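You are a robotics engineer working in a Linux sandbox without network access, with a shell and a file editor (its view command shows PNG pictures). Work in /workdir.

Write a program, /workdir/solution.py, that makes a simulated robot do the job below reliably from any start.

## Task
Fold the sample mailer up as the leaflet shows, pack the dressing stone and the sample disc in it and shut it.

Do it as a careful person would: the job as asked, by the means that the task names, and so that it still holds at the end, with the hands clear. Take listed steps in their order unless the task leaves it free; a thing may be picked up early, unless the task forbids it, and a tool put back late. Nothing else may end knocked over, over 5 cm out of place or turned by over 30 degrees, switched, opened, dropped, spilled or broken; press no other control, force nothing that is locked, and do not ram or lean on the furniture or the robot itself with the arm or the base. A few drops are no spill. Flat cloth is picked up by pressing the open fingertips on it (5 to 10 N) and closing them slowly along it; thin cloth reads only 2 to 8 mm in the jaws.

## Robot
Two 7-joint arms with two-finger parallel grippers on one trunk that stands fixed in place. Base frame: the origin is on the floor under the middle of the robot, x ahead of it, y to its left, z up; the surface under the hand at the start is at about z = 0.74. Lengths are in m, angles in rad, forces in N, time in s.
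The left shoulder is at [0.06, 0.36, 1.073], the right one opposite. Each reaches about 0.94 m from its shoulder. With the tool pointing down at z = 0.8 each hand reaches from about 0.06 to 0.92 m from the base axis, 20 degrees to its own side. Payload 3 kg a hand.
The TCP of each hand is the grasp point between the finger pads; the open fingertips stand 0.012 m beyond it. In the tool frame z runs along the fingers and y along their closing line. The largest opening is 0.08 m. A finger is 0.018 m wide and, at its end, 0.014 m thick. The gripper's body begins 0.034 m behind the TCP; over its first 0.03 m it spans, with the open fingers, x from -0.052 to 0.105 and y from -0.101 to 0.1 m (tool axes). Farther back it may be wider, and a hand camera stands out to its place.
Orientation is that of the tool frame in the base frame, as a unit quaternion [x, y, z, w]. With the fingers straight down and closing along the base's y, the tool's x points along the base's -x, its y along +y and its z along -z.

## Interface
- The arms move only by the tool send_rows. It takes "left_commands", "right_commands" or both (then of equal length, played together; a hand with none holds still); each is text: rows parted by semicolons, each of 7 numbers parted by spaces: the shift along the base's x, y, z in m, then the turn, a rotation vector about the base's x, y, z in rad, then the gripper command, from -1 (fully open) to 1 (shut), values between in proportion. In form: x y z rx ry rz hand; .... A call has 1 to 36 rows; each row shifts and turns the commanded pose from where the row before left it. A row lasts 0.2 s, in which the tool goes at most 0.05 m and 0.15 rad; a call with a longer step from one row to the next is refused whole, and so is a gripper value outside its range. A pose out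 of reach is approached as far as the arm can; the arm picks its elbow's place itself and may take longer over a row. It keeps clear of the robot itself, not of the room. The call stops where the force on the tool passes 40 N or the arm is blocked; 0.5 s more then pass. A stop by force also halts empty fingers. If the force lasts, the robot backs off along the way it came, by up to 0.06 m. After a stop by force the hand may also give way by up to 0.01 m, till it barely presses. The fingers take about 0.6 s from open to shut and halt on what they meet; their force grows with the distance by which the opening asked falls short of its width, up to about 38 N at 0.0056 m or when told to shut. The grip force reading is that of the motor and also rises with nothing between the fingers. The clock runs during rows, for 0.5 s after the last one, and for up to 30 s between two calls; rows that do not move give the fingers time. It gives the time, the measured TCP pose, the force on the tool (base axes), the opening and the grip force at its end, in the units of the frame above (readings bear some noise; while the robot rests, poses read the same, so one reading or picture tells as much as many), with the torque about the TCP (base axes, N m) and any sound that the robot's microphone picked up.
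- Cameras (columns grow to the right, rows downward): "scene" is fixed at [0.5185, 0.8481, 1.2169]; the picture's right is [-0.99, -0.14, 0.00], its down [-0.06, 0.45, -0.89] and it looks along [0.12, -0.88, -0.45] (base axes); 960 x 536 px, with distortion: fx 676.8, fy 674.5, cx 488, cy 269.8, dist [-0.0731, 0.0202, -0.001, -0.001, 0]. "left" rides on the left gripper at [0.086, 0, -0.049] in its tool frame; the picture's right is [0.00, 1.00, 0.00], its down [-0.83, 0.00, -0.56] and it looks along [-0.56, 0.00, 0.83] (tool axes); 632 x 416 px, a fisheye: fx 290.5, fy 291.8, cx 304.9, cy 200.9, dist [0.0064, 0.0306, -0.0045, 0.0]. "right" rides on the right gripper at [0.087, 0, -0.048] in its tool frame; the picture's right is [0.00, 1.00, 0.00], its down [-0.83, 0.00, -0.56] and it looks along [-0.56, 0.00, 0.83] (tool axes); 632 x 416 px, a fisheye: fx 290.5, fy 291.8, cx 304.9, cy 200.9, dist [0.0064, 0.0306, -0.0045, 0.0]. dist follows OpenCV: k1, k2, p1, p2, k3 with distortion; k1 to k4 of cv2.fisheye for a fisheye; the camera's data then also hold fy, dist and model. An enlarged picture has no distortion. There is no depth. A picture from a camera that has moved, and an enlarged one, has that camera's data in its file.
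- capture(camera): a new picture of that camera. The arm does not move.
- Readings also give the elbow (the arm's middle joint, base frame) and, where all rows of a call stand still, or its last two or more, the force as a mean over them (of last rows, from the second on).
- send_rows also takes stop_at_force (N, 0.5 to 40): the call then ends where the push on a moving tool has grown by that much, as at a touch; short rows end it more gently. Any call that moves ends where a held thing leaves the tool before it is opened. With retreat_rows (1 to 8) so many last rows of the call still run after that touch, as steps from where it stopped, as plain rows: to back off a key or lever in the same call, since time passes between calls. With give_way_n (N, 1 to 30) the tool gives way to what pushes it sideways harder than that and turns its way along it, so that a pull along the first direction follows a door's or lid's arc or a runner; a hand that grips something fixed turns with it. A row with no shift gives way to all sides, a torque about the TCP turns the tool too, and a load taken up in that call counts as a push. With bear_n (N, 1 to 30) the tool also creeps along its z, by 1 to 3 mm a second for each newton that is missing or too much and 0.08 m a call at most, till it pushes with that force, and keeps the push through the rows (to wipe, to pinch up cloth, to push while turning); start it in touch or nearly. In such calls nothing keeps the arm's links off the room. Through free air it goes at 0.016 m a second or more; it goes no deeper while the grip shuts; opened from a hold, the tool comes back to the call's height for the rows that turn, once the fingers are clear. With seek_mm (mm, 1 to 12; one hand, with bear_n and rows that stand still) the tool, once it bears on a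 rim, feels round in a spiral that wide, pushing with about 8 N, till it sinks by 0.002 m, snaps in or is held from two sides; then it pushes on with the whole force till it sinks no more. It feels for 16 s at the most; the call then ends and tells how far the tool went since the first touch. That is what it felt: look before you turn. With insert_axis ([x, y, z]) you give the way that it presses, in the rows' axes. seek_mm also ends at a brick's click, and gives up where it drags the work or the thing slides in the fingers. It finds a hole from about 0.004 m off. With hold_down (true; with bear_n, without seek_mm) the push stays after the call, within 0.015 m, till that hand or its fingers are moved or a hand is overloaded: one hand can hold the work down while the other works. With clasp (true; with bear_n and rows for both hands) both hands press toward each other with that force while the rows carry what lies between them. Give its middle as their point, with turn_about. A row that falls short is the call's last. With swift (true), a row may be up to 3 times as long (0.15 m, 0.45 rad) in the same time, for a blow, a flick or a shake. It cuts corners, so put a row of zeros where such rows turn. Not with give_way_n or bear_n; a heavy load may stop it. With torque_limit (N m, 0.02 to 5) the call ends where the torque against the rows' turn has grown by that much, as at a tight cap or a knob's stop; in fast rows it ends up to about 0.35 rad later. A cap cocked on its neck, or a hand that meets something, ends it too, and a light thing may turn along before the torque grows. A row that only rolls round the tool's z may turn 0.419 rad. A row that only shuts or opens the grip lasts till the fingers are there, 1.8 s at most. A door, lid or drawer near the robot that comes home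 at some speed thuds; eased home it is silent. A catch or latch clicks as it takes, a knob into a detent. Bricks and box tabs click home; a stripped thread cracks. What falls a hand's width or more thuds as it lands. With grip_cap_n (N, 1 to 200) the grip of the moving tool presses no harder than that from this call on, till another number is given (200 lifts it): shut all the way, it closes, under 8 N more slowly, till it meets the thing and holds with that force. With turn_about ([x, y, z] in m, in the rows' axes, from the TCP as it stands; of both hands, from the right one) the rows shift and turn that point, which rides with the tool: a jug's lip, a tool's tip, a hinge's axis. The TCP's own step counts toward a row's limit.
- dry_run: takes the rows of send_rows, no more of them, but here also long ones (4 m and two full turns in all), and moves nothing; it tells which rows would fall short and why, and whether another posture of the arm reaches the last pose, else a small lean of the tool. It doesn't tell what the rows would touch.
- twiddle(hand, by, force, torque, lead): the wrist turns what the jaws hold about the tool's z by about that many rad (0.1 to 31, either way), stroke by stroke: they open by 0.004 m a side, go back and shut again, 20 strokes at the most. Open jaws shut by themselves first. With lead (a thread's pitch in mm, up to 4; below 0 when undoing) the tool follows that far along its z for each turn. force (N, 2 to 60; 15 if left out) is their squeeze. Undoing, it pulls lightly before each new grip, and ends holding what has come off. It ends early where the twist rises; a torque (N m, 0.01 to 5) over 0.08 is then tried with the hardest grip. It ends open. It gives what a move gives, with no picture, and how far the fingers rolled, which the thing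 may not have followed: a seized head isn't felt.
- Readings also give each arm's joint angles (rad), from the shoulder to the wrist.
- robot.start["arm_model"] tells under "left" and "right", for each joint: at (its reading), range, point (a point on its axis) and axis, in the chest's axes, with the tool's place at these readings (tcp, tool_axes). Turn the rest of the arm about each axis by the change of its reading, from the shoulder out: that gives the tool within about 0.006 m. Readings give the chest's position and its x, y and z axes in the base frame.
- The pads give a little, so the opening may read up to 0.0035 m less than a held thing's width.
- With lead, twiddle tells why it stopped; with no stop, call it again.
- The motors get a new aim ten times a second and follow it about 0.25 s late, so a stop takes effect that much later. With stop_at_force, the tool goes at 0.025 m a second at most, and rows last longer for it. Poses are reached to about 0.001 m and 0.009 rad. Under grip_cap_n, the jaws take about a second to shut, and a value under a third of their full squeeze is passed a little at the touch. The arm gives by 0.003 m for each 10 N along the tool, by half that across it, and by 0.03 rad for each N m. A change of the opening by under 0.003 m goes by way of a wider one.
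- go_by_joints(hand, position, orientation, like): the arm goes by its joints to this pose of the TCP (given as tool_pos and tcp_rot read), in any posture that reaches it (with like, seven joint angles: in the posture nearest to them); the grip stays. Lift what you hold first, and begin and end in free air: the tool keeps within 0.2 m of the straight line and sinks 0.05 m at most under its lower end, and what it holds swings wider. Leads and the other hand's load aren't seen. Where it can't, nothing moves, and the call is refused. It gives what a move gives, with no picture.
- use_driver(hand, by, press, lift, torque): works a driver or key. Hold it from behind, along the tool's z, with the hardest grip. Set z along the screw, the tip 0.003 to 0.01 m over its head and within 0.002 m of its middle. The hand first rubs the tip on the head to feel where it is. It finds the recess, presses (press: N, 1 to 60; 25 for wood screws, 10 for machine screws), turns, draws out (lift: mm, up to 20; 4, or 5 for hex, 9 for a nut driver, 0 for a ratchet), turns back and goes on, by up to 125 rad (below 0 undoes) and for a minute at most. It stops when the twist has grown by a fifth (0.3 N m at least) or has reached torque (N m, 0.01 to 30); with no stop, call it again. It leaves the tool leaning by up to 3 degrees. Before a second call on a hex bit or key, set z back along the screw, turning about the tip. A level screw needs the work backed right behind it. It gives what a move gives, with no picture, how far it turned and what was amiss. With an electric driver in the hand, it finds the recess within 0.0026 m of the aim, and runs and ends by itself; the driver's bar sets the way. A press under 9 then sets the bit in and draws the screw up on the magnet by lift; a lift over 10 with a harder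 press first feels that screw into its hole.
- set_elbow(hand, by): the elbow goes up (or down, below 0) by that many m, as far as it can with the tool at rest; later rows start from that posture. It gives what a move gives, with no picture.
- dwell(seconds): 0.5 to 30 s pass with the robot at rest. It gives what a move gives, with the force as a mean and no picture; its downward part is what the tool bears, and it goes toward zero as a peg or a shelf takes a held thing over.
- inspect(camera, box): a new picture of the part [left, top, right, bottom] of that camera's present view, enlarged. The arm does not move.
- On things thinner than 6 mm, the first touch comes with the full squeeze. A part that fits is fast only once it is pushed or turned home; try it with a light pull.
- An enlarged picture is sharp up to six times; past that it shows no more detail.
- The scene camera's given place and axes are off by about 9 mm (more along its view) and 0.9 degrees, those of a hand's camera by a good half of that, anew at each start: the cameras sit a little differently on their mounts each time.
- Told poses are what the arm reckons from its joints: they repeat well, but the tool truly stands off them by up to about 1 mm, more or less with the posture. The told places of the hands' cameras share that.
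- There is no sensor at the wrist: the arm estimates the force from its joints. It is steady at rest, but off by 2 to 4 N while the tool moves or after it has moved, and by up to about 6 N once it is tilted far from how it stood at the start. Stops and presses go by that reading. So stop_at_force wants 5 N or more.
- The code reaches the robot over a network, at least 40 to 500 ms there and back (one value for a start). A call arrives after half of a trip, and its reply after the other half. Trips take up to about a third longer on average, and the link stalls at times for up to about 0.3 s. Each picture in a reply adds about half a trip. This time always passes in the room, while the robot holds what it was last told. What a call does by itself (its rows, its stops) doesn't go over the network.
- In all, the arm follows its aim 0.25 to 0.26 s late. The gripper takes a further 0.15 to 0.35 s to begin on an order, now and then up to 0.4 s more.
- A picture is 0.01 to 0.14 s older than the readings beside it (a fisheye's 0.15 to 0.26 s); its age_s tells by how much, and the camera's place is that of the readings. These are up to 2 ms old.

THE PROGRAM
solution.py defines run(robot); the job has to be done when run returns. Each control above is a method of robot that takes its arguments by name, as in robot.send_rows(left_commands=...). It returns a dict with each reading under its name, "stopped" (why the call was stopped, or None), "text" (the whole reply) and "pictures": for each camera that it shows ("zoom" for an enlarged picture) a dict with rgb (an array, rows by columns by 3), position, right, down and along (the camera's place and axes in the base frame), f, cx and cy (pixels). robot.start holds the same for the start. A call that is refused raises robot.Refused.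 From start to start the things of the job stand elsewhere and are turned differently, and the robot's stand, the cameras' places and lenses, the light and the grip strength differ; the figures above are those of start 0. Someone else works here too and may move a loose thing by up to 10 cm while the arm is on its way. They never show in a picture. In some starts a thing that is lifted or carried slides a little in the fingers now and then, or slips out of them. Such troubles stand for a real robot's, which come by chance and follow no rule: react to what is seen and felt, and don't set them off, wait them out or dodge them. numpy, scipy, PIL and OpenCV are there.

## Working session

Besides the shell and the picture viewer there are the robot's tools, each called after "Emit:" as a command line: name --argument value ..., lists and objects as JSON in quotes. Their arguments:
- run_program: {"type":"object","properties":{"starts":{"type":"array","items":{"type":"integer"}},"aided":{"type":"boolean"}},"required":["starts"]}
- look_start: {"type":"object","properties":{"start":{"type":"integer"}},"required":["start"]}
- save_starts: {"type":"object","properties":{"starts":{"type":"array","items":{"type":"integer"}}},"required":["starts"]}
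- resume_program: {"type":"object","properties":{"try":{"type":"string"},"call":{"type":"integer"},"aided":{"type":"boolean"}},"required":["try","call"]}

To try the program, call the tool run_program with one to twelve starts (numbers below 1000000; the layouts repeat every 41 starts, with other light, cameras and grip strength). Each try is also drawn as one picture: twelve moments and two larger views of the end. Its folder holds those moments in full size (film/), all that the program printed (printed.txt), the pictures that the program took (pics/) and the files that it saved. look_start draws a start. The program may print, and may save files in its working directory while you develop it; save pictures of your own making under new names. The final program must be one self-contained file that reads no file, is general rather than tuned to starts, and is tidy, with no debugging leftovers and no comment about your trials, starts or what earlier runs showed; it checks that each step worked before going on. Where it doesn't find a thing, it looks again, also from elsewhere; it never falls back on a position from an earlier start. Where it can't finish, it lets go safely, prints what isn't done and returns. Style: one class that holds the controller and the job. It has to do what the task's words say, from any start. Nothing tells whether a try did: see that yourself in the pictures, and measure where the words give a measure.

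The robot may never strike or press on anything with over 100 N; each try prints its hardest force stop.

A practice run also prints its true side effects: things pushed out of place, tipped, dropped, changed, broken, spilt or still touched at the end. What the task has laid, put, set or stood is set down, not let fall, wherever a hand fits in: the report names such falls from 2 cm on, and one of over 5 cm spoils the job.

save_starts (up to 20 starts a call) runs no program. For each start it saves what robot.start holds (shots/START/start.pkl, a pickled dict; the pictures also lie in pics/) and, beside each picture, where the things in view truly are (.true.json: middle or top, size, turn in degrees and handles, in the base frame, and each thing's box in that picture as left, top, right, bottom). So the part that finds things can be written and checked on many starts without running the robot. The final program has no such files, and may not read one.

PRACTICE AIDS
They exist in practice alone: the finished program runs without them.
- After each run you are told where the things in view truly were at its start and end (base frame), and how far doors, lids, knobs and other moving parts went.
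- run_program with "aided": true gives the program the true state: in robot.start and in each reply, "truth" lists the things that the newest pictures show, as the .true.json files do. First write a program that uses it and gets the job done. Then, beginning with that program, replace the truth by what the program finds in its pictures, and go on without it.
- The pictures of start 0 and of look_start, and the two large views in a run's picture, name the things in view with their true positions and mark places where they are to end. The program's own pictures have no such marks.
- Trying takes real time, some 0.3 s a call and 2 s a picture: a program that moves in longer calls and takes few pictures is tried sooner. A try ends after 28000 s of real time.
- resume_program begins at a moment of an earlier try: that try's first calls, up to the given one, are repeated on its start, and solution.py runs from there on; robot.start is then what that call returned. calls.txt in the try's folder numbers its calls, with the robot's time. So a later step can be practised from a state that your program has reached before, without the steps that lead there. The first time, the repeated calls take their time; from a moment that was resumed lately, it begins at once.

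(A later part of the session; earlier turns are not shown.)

```bash
cd /workdir && ls && cat src/a_head.py src/b_motion.py
```

```text
__pycache__
dev
dump.py
geo.py
last.sh
m.jpg
m2.jpg
mk.sh
mont.py
pics
runs
shots
solution.py
src
start0
"""Folds the sample mailer, packs the dressing stone and the sample disc, and shuts it.

Lengths are in mm and angles in degrees; heights count from the table.
The mailer frame has its origin under the middle of the floor panel, u along its long side
and v toward the lid. A hand pose is [x, y, z, heading, lean x, lean y, opening]: the TCP, the
side that the hand camera is on, and how far the wrist leans over toward x and y.
"""
import itertools

import cv2
import numpy as np
from scipy.spatial.transform import Rotation

RAD = np.pi / 180
X, Y, Z = np.eye(3)
TABLE = 740.0
HANDS = ("left", "right")
OUTWARD = {"left": 90.0, "right": -90.0}
OTHER = {"left": "right", "right": "left"}
OPEN = 80.0
TIP = 12.0
PAD = 13.5
PAD_CORNERS = np.array([(x, y, z) for x, z in ((-8, 7), (8, 7), (-9, 6), (9, 6), (-9, -11), (9, -11))
                        for y in (-PAD / 2, PAD / 2)])


class Unfinished(Exception):
    """A step of the job could not be done."""


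def vec(*values):
    return np.array(values, float)


def cos(angle):
    return np.cos(angle * RAD)


def sin(angle):
    return np.sin(angle * RAD)


def wrap(angle, middle=0.0, span=360.0):
    return (angle - middle + span / 2) % span - span / 2 + middle


def turn(axis, angle):
    return cv2.Rodrigues(np.asarray(axis, float) * (angle * RAD))[0]


def tool_axes(heading, lean_x, lean_y):
    upright = vec((cos(heading), sin(heading), 0), (sin(heading), -cos(heading), 0), (0, 0, -1))
    return turn((-lean_y, lean_x, 0), 1) @ upright


def tool_angles(axes):
    up = -axes[:, 2]
    side = np.hypot(up[0], up[1]) + 1e-12
    lean_x, lean_y = up[:2] / side * np.arctan2(side, up[2]) / RAD
    camera = turn((lean_y, -lean_x, 0), 1) @ axes[:, 0]
    return np.arctan2(camera[1], camera[0]) / RAD, lean_x, lean_y


def blend(table, key):
    """The row of a table that lies at this value of its first column, without that column."""
    table = np.array(table, float)
    return np.array([np.interp(key, table[:, 0], column) for column in table.T[1:]])


def steps(first, last, size):
    return np.linspace(first, last, int(np.ceil(abs(last - first) / size)) + 1)


def cut_panels():
    """name -> (parent, a point of the crease, the crease's axis, outline) of the flat blank."""
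    panels = {}

    def add(name, parent, crease, outward, outline):
        outline = cv2.convexHull(np.float32(outline))[:, 0]
        panels[name] = (parent, vec(*crease, 1.5), np.cross(vec(*outward, 0), Z),
                        np.c_[outline, np.full(len(outline), 1.5)])

    def both(half):
        return half + [(-u, v) for u, v in half]

    add("floor", None, (0, 0), (1, 0), both([(93.3, -54), (93.3, 54)]))
    add("front", "floor", (0, -54), (0, -1), both([(90, -114.4), (90, -54)]))
    add("back", "floor", (0, 54), (0, 1), both([(90, 54), (90, 115)]))
    add("lid", "back", (0, 115), (0, 1), both([(82, 115), (82, 219.6)]))
    add("tuck", "lid", (0, 219.6), (0, 1),
        both([(79.5, 219.6), (79.5, 254), (77, 264), (69.5, 271.5), (59.5, 274)]))
    ear = ((0, 2.5), (49.3, 6.5), (49.3, 43), (24, 57), (0, 58.5))
    wing = ((0, 3.5), (9, 4.5), (19, 9), (28, 16), (38, 26), (46, 36), (53, 47), (53, 82), (3, 99), (0, 99))
    for s in (1, -1):
        for wall, f in (("front", -1), ("back", 1)):
            add((wall + " ear", s), wall, (s * 90, f * 84.5), (s, 0),
                [(s * (90 + out), f * (54 + up)) for out, up in ear])
        for name, parent, rim in (("outer", "floor", ((93.3, 55), (154.3, 55))),
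                                  ("top", ("outer", s), ((154.3, 51), (161.1, 51))),
                                  ("inner", ("top", s), ((161.1, 51), (219.3, 48)))):
            add((name, s), parent, (s * rim[0][0], 0), (s, 0),
                [(s * u, f * v) for u, v in rim for f in (1, -1)])
        add(("wing", s), "lid", (s * 82, 166.3), (s, 0), [(s * (82 + out), 115 + up) for out, up in wing])
    return panels


PANELS = cut_panels()


def fold(angles):
    """name -> (rotation, shift) that takes a panel from the flat blank to its folded place."""
    placed = {None: (np.eye(3), np.zeros(3))}
    for name, (parent, crease, axis, _) in PANELS.items():
        rotation, shift = placed[parent]
        bend = turn(axis, angles.get(name, 0.0))
        placed[name] = (rotation @ bend, shift + rotation @ (crease - bend @ crease))
    del placed[None]
    return placed


def outlines(angles):
    """name -> the corners of the folded panel, in the mailer frame."""
    return {name: PANELS[name][3] @ rotation.T + shift for name, (rotation, shift) in fold(angles).items()}


class MailerJob:
    """The controller of both arms and the job that they do."""

    def __init__(self, robot):
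        self.robot = robot
        self.reading = robot.start
        self.aim = {hand: self.measured(hand) for hand in HANDS}
        self.origin = np.zeros(3)
        self.yaw = 0.0
        self.angles = dict.fromkeys(PANELS, 0.0)
        self.side = 1
        self.heard = ""

    # ------------------------------------------------------------------ moving

    def measured(self, hand):
        heading, lean_x, lean_y = tool_angles(Rotation.from_quat(self.reading[hand + "_tcp_rot"]).as_matrix())
        place = 1000 * np.array(self.reading[hand + "_tool_pos"]) - TABLE * Z
        return vec(*place, wrap(heading, OUTWARD[hand]), lean_x, lean_y, 1000 * self.reading[hand + "_width"])

    def rows_through(self, hand, poses, step):
        """One pose for each row on the way through these poses, at most step apart."""
        rows, last = [], self.aim[hand]
        for pose in np.array(poses, float).reshape(-1, 7):
            pose[3] = wrap(pose[3], OUTWARD[hand])
            swing = np.linalg.norm((pose - last)[3:6]) if np.hypot(*last[4:6]) < 1 else np.abs(pose - last)[3:6].sum()
            count = max(1, int(np.ceil(max(np.linalg.norm((pose - last)[:3]) / step, swing / 7.5) - 1e-6)))
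            rows += [np.r_[row[:6], pose[6]] for row in np.linspace(last, pose, count + 1)[1:]]
            last = pose
        return rows

    def move(self, paths, step=45.0, **options):
        """Takes each hand through its poses, both at once. Tells whether they got there."""
        rows = {hand: self.rows_through(hand, poses, step) for hand, poses in paths.items()}
        count = max(map(len, rows.values()))
        for first in range(0, count, 36):
            commands = {}
            for hand, poses in rows.items():
                lines = []
                for index in range(first, min(count, first + 36)):
                    last, pose = self.aim[hand], poses[min(index, len(poses) - 1)].copy()
                    pose[:3] = last[:3] + np.round(pose[:3] - last[:3], 1)
                    swing = Rotation.from_matrix(tool_axes(*pose[3:6]) @ tool_axes(*last[3:6]).T).as_rotvec()
                    grip = np.clip(1 - 2 * pose[6] / OPEN, -1, 1)
                    lines.append(" ".join("%.6f" % n for n in (*(pose - last)[:3] / 1000, *swing, grip)))
                    self.aim[hand] = pose
                commands[hand + "_commands"] = "; ".join(lines)
            self.reading = self.robot.send_rows(**commands, **options)
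            self.heard += self.reading["text"]
            short = any(np.abs(self.measured(hand) - self.aim[hand])[:6].max() > 12 for hand in rows)
            if self.reading["stopped"] or short:
                for hand in HANDS:
                    self.aim[hand][:6] = self.measured(hand)[:6]
                return False
        return True

    def fly(self, poses, height=None):
        """Takes hands up, by default well above the mailer, across, and down to their poses."""
        height = height or 70 + max(corners[:, 2].max() for corners in outlines(self.angles).values())
        paths = {}
        for hand, pose in poses.items():
            up, over = self.aim[hand].copy(), np.array(pose, float)
            up[2], over[2] = max(up[2], height), max(over[2], height)
            paths[hand] = [up] * int(up[2] > self.aim[hand][2]) + [over] * int(over[2] > pose[2]) + [pose]
        return self.move(paths)

    def shifted(self, hand, by=(0, 0, 0), back=0.0, width=None):
        """The hand's pose, shifted in the base frame and drawn back along its fingers."""
        pose = self.aim[hand].copy()
        pose[:3] += vec(*by) - back * tool_axes(*pose[3:6])[:, 2]
        pose[6] = pose[6] if width is None else width
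        return pose

    def swung(self, hand, pivot, axis, angle):
        """The hand's pose, turned about a line of the mailer frame."""
        to_base = turn(Z, self.yaw)
        pivot = self.origin + to_base @ (vec(*pivot) * (self.side, 1, 1))
        swing = turn(to_base @ (axis * (1, self.side, self.side)), angle)
        pose = self.aim[hand]
        return vec(*(pivot + swing @ (pose[:3] - pivot)), *tool_angles(swing @ tool_axes(*pose[3:6])), pose[6])

    def grip(self, hand, width, **options):
        self.move({hand: self.shifted(hand, width=width)}, **options)
        return self.measured(hand)[6]

    def wait(self, seconds):
        self.reading = self.robot.dwell(seconds=seconds)

    def at(self, point, tool, width, spot=(0, 0, TIP)):
        """The pose that puts a spot of the tool on a point of the mailer frame.

        Everything is given as for the mailer's right side, and is mirrored when self.side is -1.
        """
        place = (vec(*point) - tool_axes(*tool) @ vec(*spot)) * (self.side, 1, 1)
        heading = tool[0] if self.side > 0 else 180 - tool[0]
        to_base = turn(Z, self.yaw)
        lean = to_base @ (self.side * tool[1], tool[2], 0)
        return vec(*(self.origin + to_base @ place), heading + self.yaw, *lean[:2], width)

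    def against(self, point, normal, tool, finger, width=OPEN):
        """The pose that lays one finger's pad against a face, over this point of it."""
        reach = (PAD_CORNERS @ tool_axes(*tool).T @ -vec(*normal)).max()
        return self.at(vec(*point) + reach * vec(*normal), tool, width, (0, finger * (width + PAD) / 2, TIP - 7))

    def behind(self, panel, flat, angles, tool, finger, width=OPEN):
        """The pose that lays a pad against the outside of a panel, at a point of the flat blank."""
        rotation, shift = fold(angles)[panel]
        return self.against(rotation @ vec(*flat, 0) + shift, -rotation[:, 2], tool, finger, width)

    def settle(self, poses):
        """Lowers hands gently on to poses that lie a little under what they meet."""
        heights = (22, 14, 9, 6.5, 5, 3.7, 2.4, 1.2, 0)
        return self.move({hand: [pose + vec(0, 0, h, 0, 0, 0, 0) for h in heights] for hand, pose in poses.items()})

    def land(self, poses, height=None):
        above = {hand: pose + vec(0, 0, 35, 0, 0, 0, 0) for hand, pose in poses.items()}
        return self.fly(above, height) and self.settle(poses)


    def give(self, hand):
        """How far something keeps the hand from its aim."""
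        return (self.measured(hand) - self.aim[hand])[:3]

    def bear_down(self, hand, sag=8.0):
        """Presses a landed hand down until its arm gives by this much."""
        return self.move({hand: self.shifted(hand, (0, 0, np.clip(self.give(hand)[2] - sag, -6, 3)))}, step=1.2)

    def reach_in(self, hand, pose, height=None, back=55.0):
        """Flies to behind a pose and goes the last stretch along the fingers."""
        start = pose - back * np.r_[tool_axes(*pose[3:6])[:, 2], 0, 0, 0, 0]
        return self.fly({hand: start}, height) and self.move({hand: pose}, step=20)

    def feel(self, hand, poses):
        """Goes slowly along poses in a line till something resists.

        Returns how far before the first pose that was, or None if nothing was there.
        """
        way_back = (poses[0] - poses[-1])[:3] / np.linalg.norm((poses[0] - poses[-1])[:3])
        for pose in poses:
            self.move({hand: pose}, step=1.5)
            if self.give(hand) @ way_back > 1.4:
                return (self.measured(hand) - poses[0])[:3] @ way_back
        return None
```

```bash
cd /workdir && cat src/d_fold.py src/e_items.py src/f_shut.py
```

```text
    # ------------------------------------------------------------------ folding

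    def tip_floor(self, worker, holder):
        """Holds the back wall down and swings the floor up by its far edge, so that the front wall stands free."""
        length = 168.4

        def tip(out, z):
            return self.at((30, 54 - out, z), (180, 0, 1), OPEN, (0, OPEN / 2 + PAD, TIP))

        def hold(lean):
            return self.at((30, 79, sunk), (90, 0, lean), 0, (8, 0, TIP))

        sunk = 1.5
        self.land({holder: hold(3), worker: tip(length + 7, -1.5)})
        table = self.give(worker)[2] - 1.5
        sunk += self.give(holder)[2] - 7.5
        self.move({holder: hold(3), worker: tip(length + 7, table + 0.9)}, step=1.2)
        out = length + 4
        while out > length - 10:
            out -= 1.5
            self.move({worker: tip(out, table + 0.9)}, step=2)
            push = self.give(worker) @ (tip(1, 0) - tip(0, 0))[:3]
            if push > 0.6:
                break
        self.note("edge table %.1f out %.1f push %.1f" % (table, out - length, push))
        radius = out - 1.7 * (3.2 - push)
        self.move({worker: [tip(out + 1.7 * push + 0.8, table + z) for z in (0.9, -1)] + [tip(radius, table - 1)]}, step=1.2)
        self.note("seated")
        for part in ((0.5, 1, 2, 3.5, 5, 7.5, 10), steps(12, 20, 2.5), steps(22, 40, 3)):
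            self.move({worker: [tip(radius * cos(a), table + radius * sin(a)) for a in part]})
            self.note("up")
        for part in (steps(43, 60, 3), steps(63, 82, 3)):
            self.move({worker: [tip(radius * cos(a), table + radius * sin(a)) for a in part], holder: [hold(0.7 * (a - 38)) for a in part]})
            self.note("up")
        self.wait(4)
        self.note("top", True)
        self.move({worker: [tip(r * cos(a), r * sin(a)) for a in steps(80, 35, 5) for r in [np.interp(a, (35, 50), (length + 15, radius))]]})
        self.note("released")

    def raise_front(self):
        """Bends the front wall up and presses it well past upright, so that it stays up."""
        worker = "right" if cos(self.yaw) > 0 else "left"
        holder = OTHER[worker]
        self.side = -1 if worker == "right" else 1
        self.tip_floor(worker, holder)

        def pinch(floor, wall, width=0):
            point = vec(30, 54 - 108 * cos(floor) - 44 * cos(wall), 1.5 + 108 * sin(floor) + 44 * sin(wall))
            return self.at(point, (180, 0, wall - 90), width, (0, 0, 0))

        def push(angle):
            radius, lean = blend([(90, 51, 1.5), (150, 50, -4)], angle)
            return self.at((45, -53 - radius * cos(angle) - 1.5 * sin(angle), 2.5 + radius * sin(angle)),
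                           (180, 0, lean), OPEN, (0, OPEN / 2 + PAD, TIP))

        self.reach_in(worker, pinch(38, 38, OPEN), 60, 45)
        self.note("astride", True)
        self.grip(worker, 0)
        self.note("pinched")
        self.move({holder: self.shifted(holder, back=50)}, step=15)
        self.fly({holder: self.against((168, 60, 190), Z, (0, 25, 0), 0)}, 190)
        for part in (steps(0, 0.5, 0.05), steps(0.55, 1, 0.05)):
            self.move({worker: [pinch(38 * (1 - p), 38 + 52 * p) for p in part]})
            self.note("bend")
        self.land({holder: self.against((168, 0, -1.5), Z, (0, 25, 0), 0)}, 60)
        self.bear_down(holder)
        self.let_go(worker)
        self.fly({worker: push(30)}, 90)
        self.note("behind")
        self.move({worker: [push(a) for a in (*steps(38, 125, 8), *steps(129, 154, 2.5))]})
        self.wait(10)
        self.note("over")
        self.move({worker: [push(a) for a in steps(145, 72, 8)]})
        self.move({hand: self.shifted(hand, (0, 0, 100)) for hand in HANDS})
        self.note("free", True)

    def pinch_front(self, hand):
        """Takes the end of the front wall between the fingers, with the hand leaning out over the side."""
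        self.side = 1 if hand == "left" else -1
        v = -54 - 25 * cos(self.angles["front"])
        self.reach_in(hand, self.at((-57, v, 53), (180, -42, 0), 50, (0, 0, 0)))
        self.grip(hand, 0)
        self.origin += turn(Z, self.yaw) @ (0, v + 54, 0)

    def drag(self, hand, place, yaw):
        """Slides the pinched mailer over the table to a new place and heading."""
        start, path = self.aim[hand].copy(), []
        swing = wrap(yaw - self.yaw)
        shift = vec(*place, 0) - self.origin
        for part in steps(0, 1, 1 / max(abs(swing) / 5, np.linalg.norm(shift) / 15, 1)):
            tcp = self.origin + part * shift + turn(Z, part * swing) @ (start[:3] - self.origin)
            lean = turn(Z, part * swing) @ (*start[4:6], 0)
            path.append(vec(*(tcp + 3 * Z), start[3] + part * swing, *lean[:2], 0))
        self.move({hand: path + [path[-1] - vec(0, 0, 3, 0, 0, 0, 0)]})
        self.origin, self.yaw = vec(*place, 0), yaw

    def let_go(self, hand):
        self.grip(hand, 40)
        self.move({hand: self.shifted(hand, back=60)}, step=25)

    def hand_over(self, hand):
        """Lets this hand take over holding the box down by its front wall."""
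        self.pinch_front(hand)
        self.bear_down(hand)
        self.move({OTHER[hand]: self.shifted(OTHER[hand], self.give(OTHER[hand]))}, step=3)
        self.let_go(OTHER[hand])
        self.bear_down(hand)

    def rest(self, *hands):
        return self.fly({hand: vec(450, 330 * np.sign(OUTWARD[hand]), 290, OUTWARD[hand] * 1.5, 0, 0, OPEN)
                         for hand in hands})

    def in_corner(self, corner, place, yaw, slack, height):
        """The pose with the shut fingertips in an inner corner of the flat blank."""
        u, v, way_u, way_v = corner
        stand_off = vec(7 * abs(cos(yaw)) + PAD * abs(sin(yaw)), 7 * abs(sin(yaw)) + PAD * abs(cos(yaw))) + slack
        spot = turn(Z, yaw) @ (u + way_u * stand_off[0], v + way_v * stand_off[1], 0)
        return vec(*(place + spot[:2]), height + TIP, 180, 0, 0, 0)

    def lay_across(self):
        """Slides the flat blank between two fingertips till its lid points to the left or right."""
        plans = []
        for goal, s, far, order in itertools.product((0, 180), (1, -1), ((139.3, 55), (79.5, 216)), (1, -1)):
            swing = wrap(goal - self.yaw)
            shift = self.bench - self.origin[:2]
            parts = steps(0, 1, 8 / (8 + np.linalg.norm(shift) + 3.5 * abs(swing)))
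            way = [(self.origin[:2] + part * shift, self.yaw + part * swing) for part in parts]
            corners = dict(zip(HANDS[::order], ((s * 139.3, -55, s, -1), (-s * far[0], far[1], -s, 1))))
            tips = {hand: np.array([self.in_corner(corners[hand], *stage, 0, 0)[:2] for stage in way])
                    for hand in HANDS}
            stretch = max(np.linalg.norm(tips[hand] - (60, 4 * OUTWARD[hand]), axis=1).max() for hand in HANDS)
            apart = (tips["left"] - tips["right"])[:, 1].min()
            plans.append((min(790 - stretch, (apart - 120) / 2, 50) - abs(swing) / 10, way, corners))
        margin, way, corners = max(plans, key=lambda plan: plan[0])
        self.note("plan %.0f %s" % (margin, corners))
        self.land({hand: self.in_corner(corners[hand], *way[0], 6, -1.5) for hand in HANDS})
        skim = {hand: self.measured(hand)[2] - TIP + 1.3 for hand in HANDS}
        self.note("skim %s" % skim)
        self.move({hand: [self.in_corner(corners[hand], *way[0], slack, skim[hand]) for slack in (6, 6, 1.5)]
                   for hand in HANDS}, step=3)
        for i in range(0, len(way), 12):
            self.move({hand: [self.in_corner(corners[hand], *stage, 1.5, skim[hand]) for stage in way[i:i + 12]] for hand in HANDS})
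            self.origin, self.yaw = vec(*way[i:i + 12][-1][0], 0), way[i:i + 12][-1][1]
            self.note("slid %s" % np.array([self.measured(h)[2] - self.aim[h][2] for h in HANDS]))
        self.move({hand: [self.in_corner(corners[hand], *way[-1], 6, z) for z in (4, 40, 80)] for hand in HANDS})

    def raise_back(self):
        """Swings the lid up and presses the back wall well past upright, so that it stays up."""
        worker = "left" if cos(self.yaw) > 0 else "right"
        holder = OTHER[worker]
        self.side = -1 if worker == "left" else 1

        def push(angle, radius=None):
            far, lean = blend([(30, 203, 60), (88, 195, 48), (122, 62, 35), (150, 57, 20)], angle)
            radius = radius or far
            return self.at((45, 54 + radius * cos(angle) + 1.5 * sin(angle), 1.5 + radius * sin(angle) - 1.5 * cos(angle)),
                           (90, 0, lean), 0, (-8.5, 0, TIP))

        start = self.angles["back"] - 8
        self.land({holder: self.against((168, 0, -1.5), Z, (0, 25, 0), 0)})
        self.bear_down(holder)
        self.reach_in(worker, push(start), back=45)
        self.note("under")
        for part in (steps(start, 88, 5), steps(91, 122, 3), steps(126, 152.5, 2)):
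            self.move({worker: [push(a) for a in part]})
            self.note("back")
        self.wait(12)
        self.note("over", True)
        self.move({worker: [push(a) for a in steps(145, 72, 4)]})
        self.move({hand: self.shifted(hand, back=60) for hand in HANDS}, step=20)
        self.note("free")

    def fold_ear(self, hand, wall):
        """Sweeps an ear inward, far past square, so that it stays about square."""
        sweep = {"back": [(-35, 50, 38, 358, 40, -3), (-10, 43, 36, 345, 40, -2), (15, 41, 30, 330, 40, -2),
                          (40, 41, 30, 315, 35, -2), (65, 40, 30, 300, 35, -5), (95, 39, 30, 285, 33, -10),
                          (125, 38, 30, 275, 33, -8), (160, 37, 30, 270, 33, -8)],
                 "front": [(-35, 42, 30, 265, 40, -8), (-15, 39, 30, 265, 40, -8), (160, 37, 30, 272, 35, 12)]}[wall]

        def push(angle):
            out, up, *tool = blend(sweep, angle)
            ear = (wall + " ear", 1)
            angles = {"front": 90, "back": np.interp(angle, (-35, 0, 90, 160), (78, 84, 83, 66)), ear: angle}
            return self.behind(ear, (90 + out, (54 + up) * (1 if wall == "back" else -1)), angles, tool, -1)

        if wall == "back":
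            over = push(-35) + vec(0, 0, 28, 0, 0, 0, 0)
            self.fly({hand: over - np.r_[turn(Z, self.yaw) @ (0, 60, 0), 0, 0, 0, 0]}, 130)
            self.move({hand: [over, push(-35)]}, step=12)
        else:
            self.reach_in(hand, push(-30), 110)
        self.note("at ear")
        for part in (steps(-25, 90, 10), steps(100, 140, 8), steps(144, 158, 4)):
            self.move({hand: [push(a) for a in part]})
        self.wait(5)
        self.note("ear")
        self.move({hand: [push(a) for a in steps(150, 72, 12)]})
        self.move({hand: self.shifted(hand, (0, 0, 20), back=45)}, step=25)
        self.note("ear free")

    def stand_back(self, hand):
        """Pushes a wing of the lid forward, which brings the back wall upright."""
        def pose(*point):
            return self.at(point, (0, 48, 0), 0)

        self.move({hand: [pose(175, -20, 130), pose(175, 90, 130), pose(165, 170, 88), pose(115, 170, 88)]})
        self.move({hand: [pose(115, 100, 98), pose(115, 66, 114), pose(115, 100, 114)]}, step=9)
        self.move({hand: [pose(175, 100, 130), pose(185, 0, 130)]})
        self.note("stood")

    def roll_side(self, hand):
        """Raises a side flap, curls it over the ears, and squeezes it till its tabs click home."""
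        width = 58

        def tip(out, z, lean=0.0, depth=0.0):
            return self.at((93.3 + out, -28, z), (270, lean, 0), width, (0, width / 2 + PAD, TIP - depth))

        def astride(z, lean, opening):
            return self.at((90, -28, z), (270, lean, 0), opening)

        holder = OTHER[hand]
        sag = self.give(holder)[2] - 1.5
        lifts = [self.swung(holder, (0, -54, 0), X, min(height / 3, 6)) + vec(0, 0, sag + height, 0, 0, 0, 0)
                 for height in (0, 1.5, 3, 5, 8, 11, 14, 17, 19)]
        self.fly({hand: tip(145, 4)}, 90)
        self.move({holder: lifts})
        self.note("lifted")
        self.move({hand: tip(134, 3)})
        edge = self.feel(hand, [tip(out, 3) for out in (126, 123, 120, 117)])
        self.note("felt %s" % edge)
        self.move({hand: tip(123 + edge, 3), holder: lifts[::-1]})
        self.bear_down(holder)
        self.note("set down")
        arc = [(6, 123.7 + edge, 0), (14, 124 + edge, 5), (30, 125 + edge, 20), (68, 125 + edge, 20), (89, 109, 20)]
        for part in (steps(7, 30, 3), steps(35, 68, 6), steps(72, 89, 4)):
            self.move({hand: [tip(r * cos(a), 2 + r * sin(a), lean, 12) for a in part for r, lean in [blend(arc, a)]]})
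            self.note("up")
        for part in (steps(88, 125, 6), steps(132, 165, 8)):
            self.move({hand: [tip(r * cos(a), 62.5 + r * sin(a), 18) for a in part for r in [np.interp(a, (90, 165), (36, 47))]]})
            self.note("curl")
        for p in ((52, 10, width), (38, 0, width), (20, 0, width), (20, 0, 0), (20, 0, 12.6)):
            self.move({hand: astride(*p)}, step=4)
            self.note("down")
        for z in (16, 14, 12):
            self.move({hand: astride(z, 0, 12.6)}, step=1.2)
            self.note("press")
        self.grip(hand, 26)
        self.move({hand: self.shifted(hand, back=60)}, step=25)
        self.note("side free")

    # ------------------------------------------------------------------ the stone and the disc

    def park(self, spots):
        hands = {"stone": "right", "disc": "left"}
        wide = {"stone": 56, "disc": OPEN}
        grasp = {hands[n]: vec(*self.items[n][:2], TIP + 5, wrap(self.items[n][2], 1.5 * OUTWARD[hands[n]], 180) if n == "stone" else 180, 0, 0, wide[n]) for n in spots}
        self.fly({h: p + vec(0, 0, 30, 0, 0, 0, 0) for h, p in grasp.items()})
        self.move(grasp, step=12)
        self.move({h: self.shifted(h, width=0) for h in grasp})
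        self.note("items held")
        self.fly({hands[n]: vec(*spots[n], TIP + 25, 1.5 * OUTWARD[hands[n]], 0, 0, 0) for n in spots}, 70)
        self.move({h: self.shifted(h, (0, 0, -19)) for h in grasp}, step=6)
        self.move({hands[n]: self.shifted(hands[n], width=wide[n]) for n in spots})
        self.move({h: self.shifted(h, (0, 0, 90)) for h in grasp})

    def pack(self, name):
        hand, wide, width, spot, heading = {"stone": ("right", 56, 32, (26, 1, 20.5), 37),
                                            "disc": ("left", OPEN, 56, (-30, 21, 21.5), 270)}[name]
        self.side = 1
        goal = self.at(spot, (heading, 0, 0), 0)
        turned = wrap(self.items[name][2], goal[3], 180) if name == "stone" else goal[3]
        self.reach_in(hand, vec(*self.items[name][:2], TIP + 7, turned, 0, 0, wide), 130, 30)
        self.grip(hand, 0)
        self.note("held")
        beside = goal + vec(0, 190 * np.sign(OUTWARD[hand]), 10, 0, 0, 0, 0)
        rise = vec(0, 0, 62, 0, 0, 0, 0)
        self.move({hand: [self.shifted(hand, (0, 0, 24)), beside, beside + rise, goal + rise]}, step=30)
        self.note("above")
        self.move({hand: goal}, step=7)
        self.note("down", True)
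        self.grip(hand, width + 4)
        self.move({hand: self.shifted(hand, (0, 0, 90))}, step=15)
        self.robot.capture(camera=hand)
        self.note("packed %s" % [(turn(Z, -self.yaw) @ (1000 * vec(*t["centre"]) - self.origin), t["yaw"] - self.yaw) for n, t in self.robot.T.items() if name in n])

    # ------------------------------------------------------------------ the lid

    def on_lid(self, slope, u, along, above=0.0):
        """The point that far along the lid from its hinge and above its inner side, with the lid at this slope."""
        hinge = vec(u, 54 + 61 * cos(self.angles["back"]), 1.5 + 61 * sin(self.angles["back"]))
        return hinge + turn(X, slope) @ (0, along, above)

    def open_lid(self, hand):
        """Takes the lid by its tuck flap and lays it back, which creases the flap too."""
        def pinch(slope, bend, width=0):
            point = self.on_lid(slope, 35, 104.6 + 32 * cos(bend), 32 * sin(bend))
            return self.at(point, (0, 0, 90 - slope - bend), width, (0, 0, 0))

        upright = self.angles["back"]
        self.reach_in(hand, pinch(upright, 0, 64), 240, 50)
        self.grip(hand, 0)
        self.note("pinched")
        self.angles["back"] = 83
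        self.move({hand: [pinch(upright, bend) for bend in steps(0, 25, 4)]})
        self.note("tuck")
        for part in (steps(upright, 60, 4), steps(55, -22, 7)):
            self.move({hand: [pinch(a, np.interp(a, (-22, upright), (112, 25))) for a in part]})
            self.note("lid")
        self.wait(6)
        self.move({hand: [pinch(a, np.interp(a, (-22, 14), (112, 68))) for a in steps(-22, 14, 7)]})
        self.let_go(hand)
        self.note("lid free", True)

    def fold_wing(self, hand):
        """Bends a wing of the laid-back lid up, then presses it far past square, so that it stays about square."""
        slope = self.angles["back"] + self.angles["lid"]

        def pinch(angle, width=0):
            tool = tool_angles(turn(X, slope) @ tool_axes(270, 90 - angle, 0))
            return self.at(self.on_lid(slope, 82 + 36 * cos(angle), 66, 36 * sin(angle)), tool, width, (0, 0, 0))

        def push(angle):
            angles = {"back": 83, "lid": np.interp(angle, (95, 145), (slope, -34)) - 83, ("wing", 1): angle}
            return self.behind(("wing", 1), (122, 188), angles, (270, np.interp(angle, (50, 100), (42, 25)), 0), -1)

        self.reach_in(hand, pinch(26, 66), 150, 45)
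        self.note("astride")
        self.grip(hand, 0)
        self.note("pinched")
        self.move({hand: [pinch(a) for a in (*steps(30, 105, 7), *steps(98, 60, 7))]})
        self.grip(hand, OPEN)
        self.note("bent")
        for part in (steps(55, 100, 9), steps(105, 140, 5), steps(144, 160, 4)):
            self.move({hand: [push(a) for a in part]}, step=12)
            self.note("wing")
        self.wait(5)
        self.note("wing", True)
        self.move({hand: [push(a) for a in steps(150, 72, 8)]})
        self.move({hand: self.shifted(hand, (0, 0, 20), back=45)}, step=25)
        self.note("wing free")

    def raise_lid(self, hand):
        """Swings the lid over the box till its wings are inside."""
        holder = OTHER[hand]

        def push(slope, u=None):
            depth, lean = blend([(45, 73, 58), (90, 66, 55)], slope)
            return self.against(self.on_lid(slope, (u or depth) + 5, 84, -1.5), turn(X, slope) @ -Z, (0, lean, 0), 1, 0)

        start = self.angles["back"] + self.angles["lid"] - 8
        self.land({holder: self.at((-90, -35, 62.5), (180, -50, 0), 0, (8.5, 0, TIP))}, 120)
        self.bear_down(holder, 6)
        self.fly({hand: push(start, 110)}, 150)
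        self.move({hand: push(start)}, step=12)
        self.note("under", True)
        for part in (steps(start, 60, 6), steps(66, 90, 6), steps(95, 114, 6)):
            self.move({hand: [push(a) for a in part]})
            self.note("lid")
        self.move({holder: self.shifted(holder, (0, 0, 8), back=60)}, step=15)
        self.note("alone", True)
        for part in (steps(118, 135, 4), steps(138, 156, 4)):
            self.move({hand: [push(a) for a in part]})
            self.note("lid")
        self.wait(4)
        self.move({hand: [push(a) for a in steps(150, 102, 7)] + [push(102, 130)]}, step=20)
        self.note("lid free", True)
```

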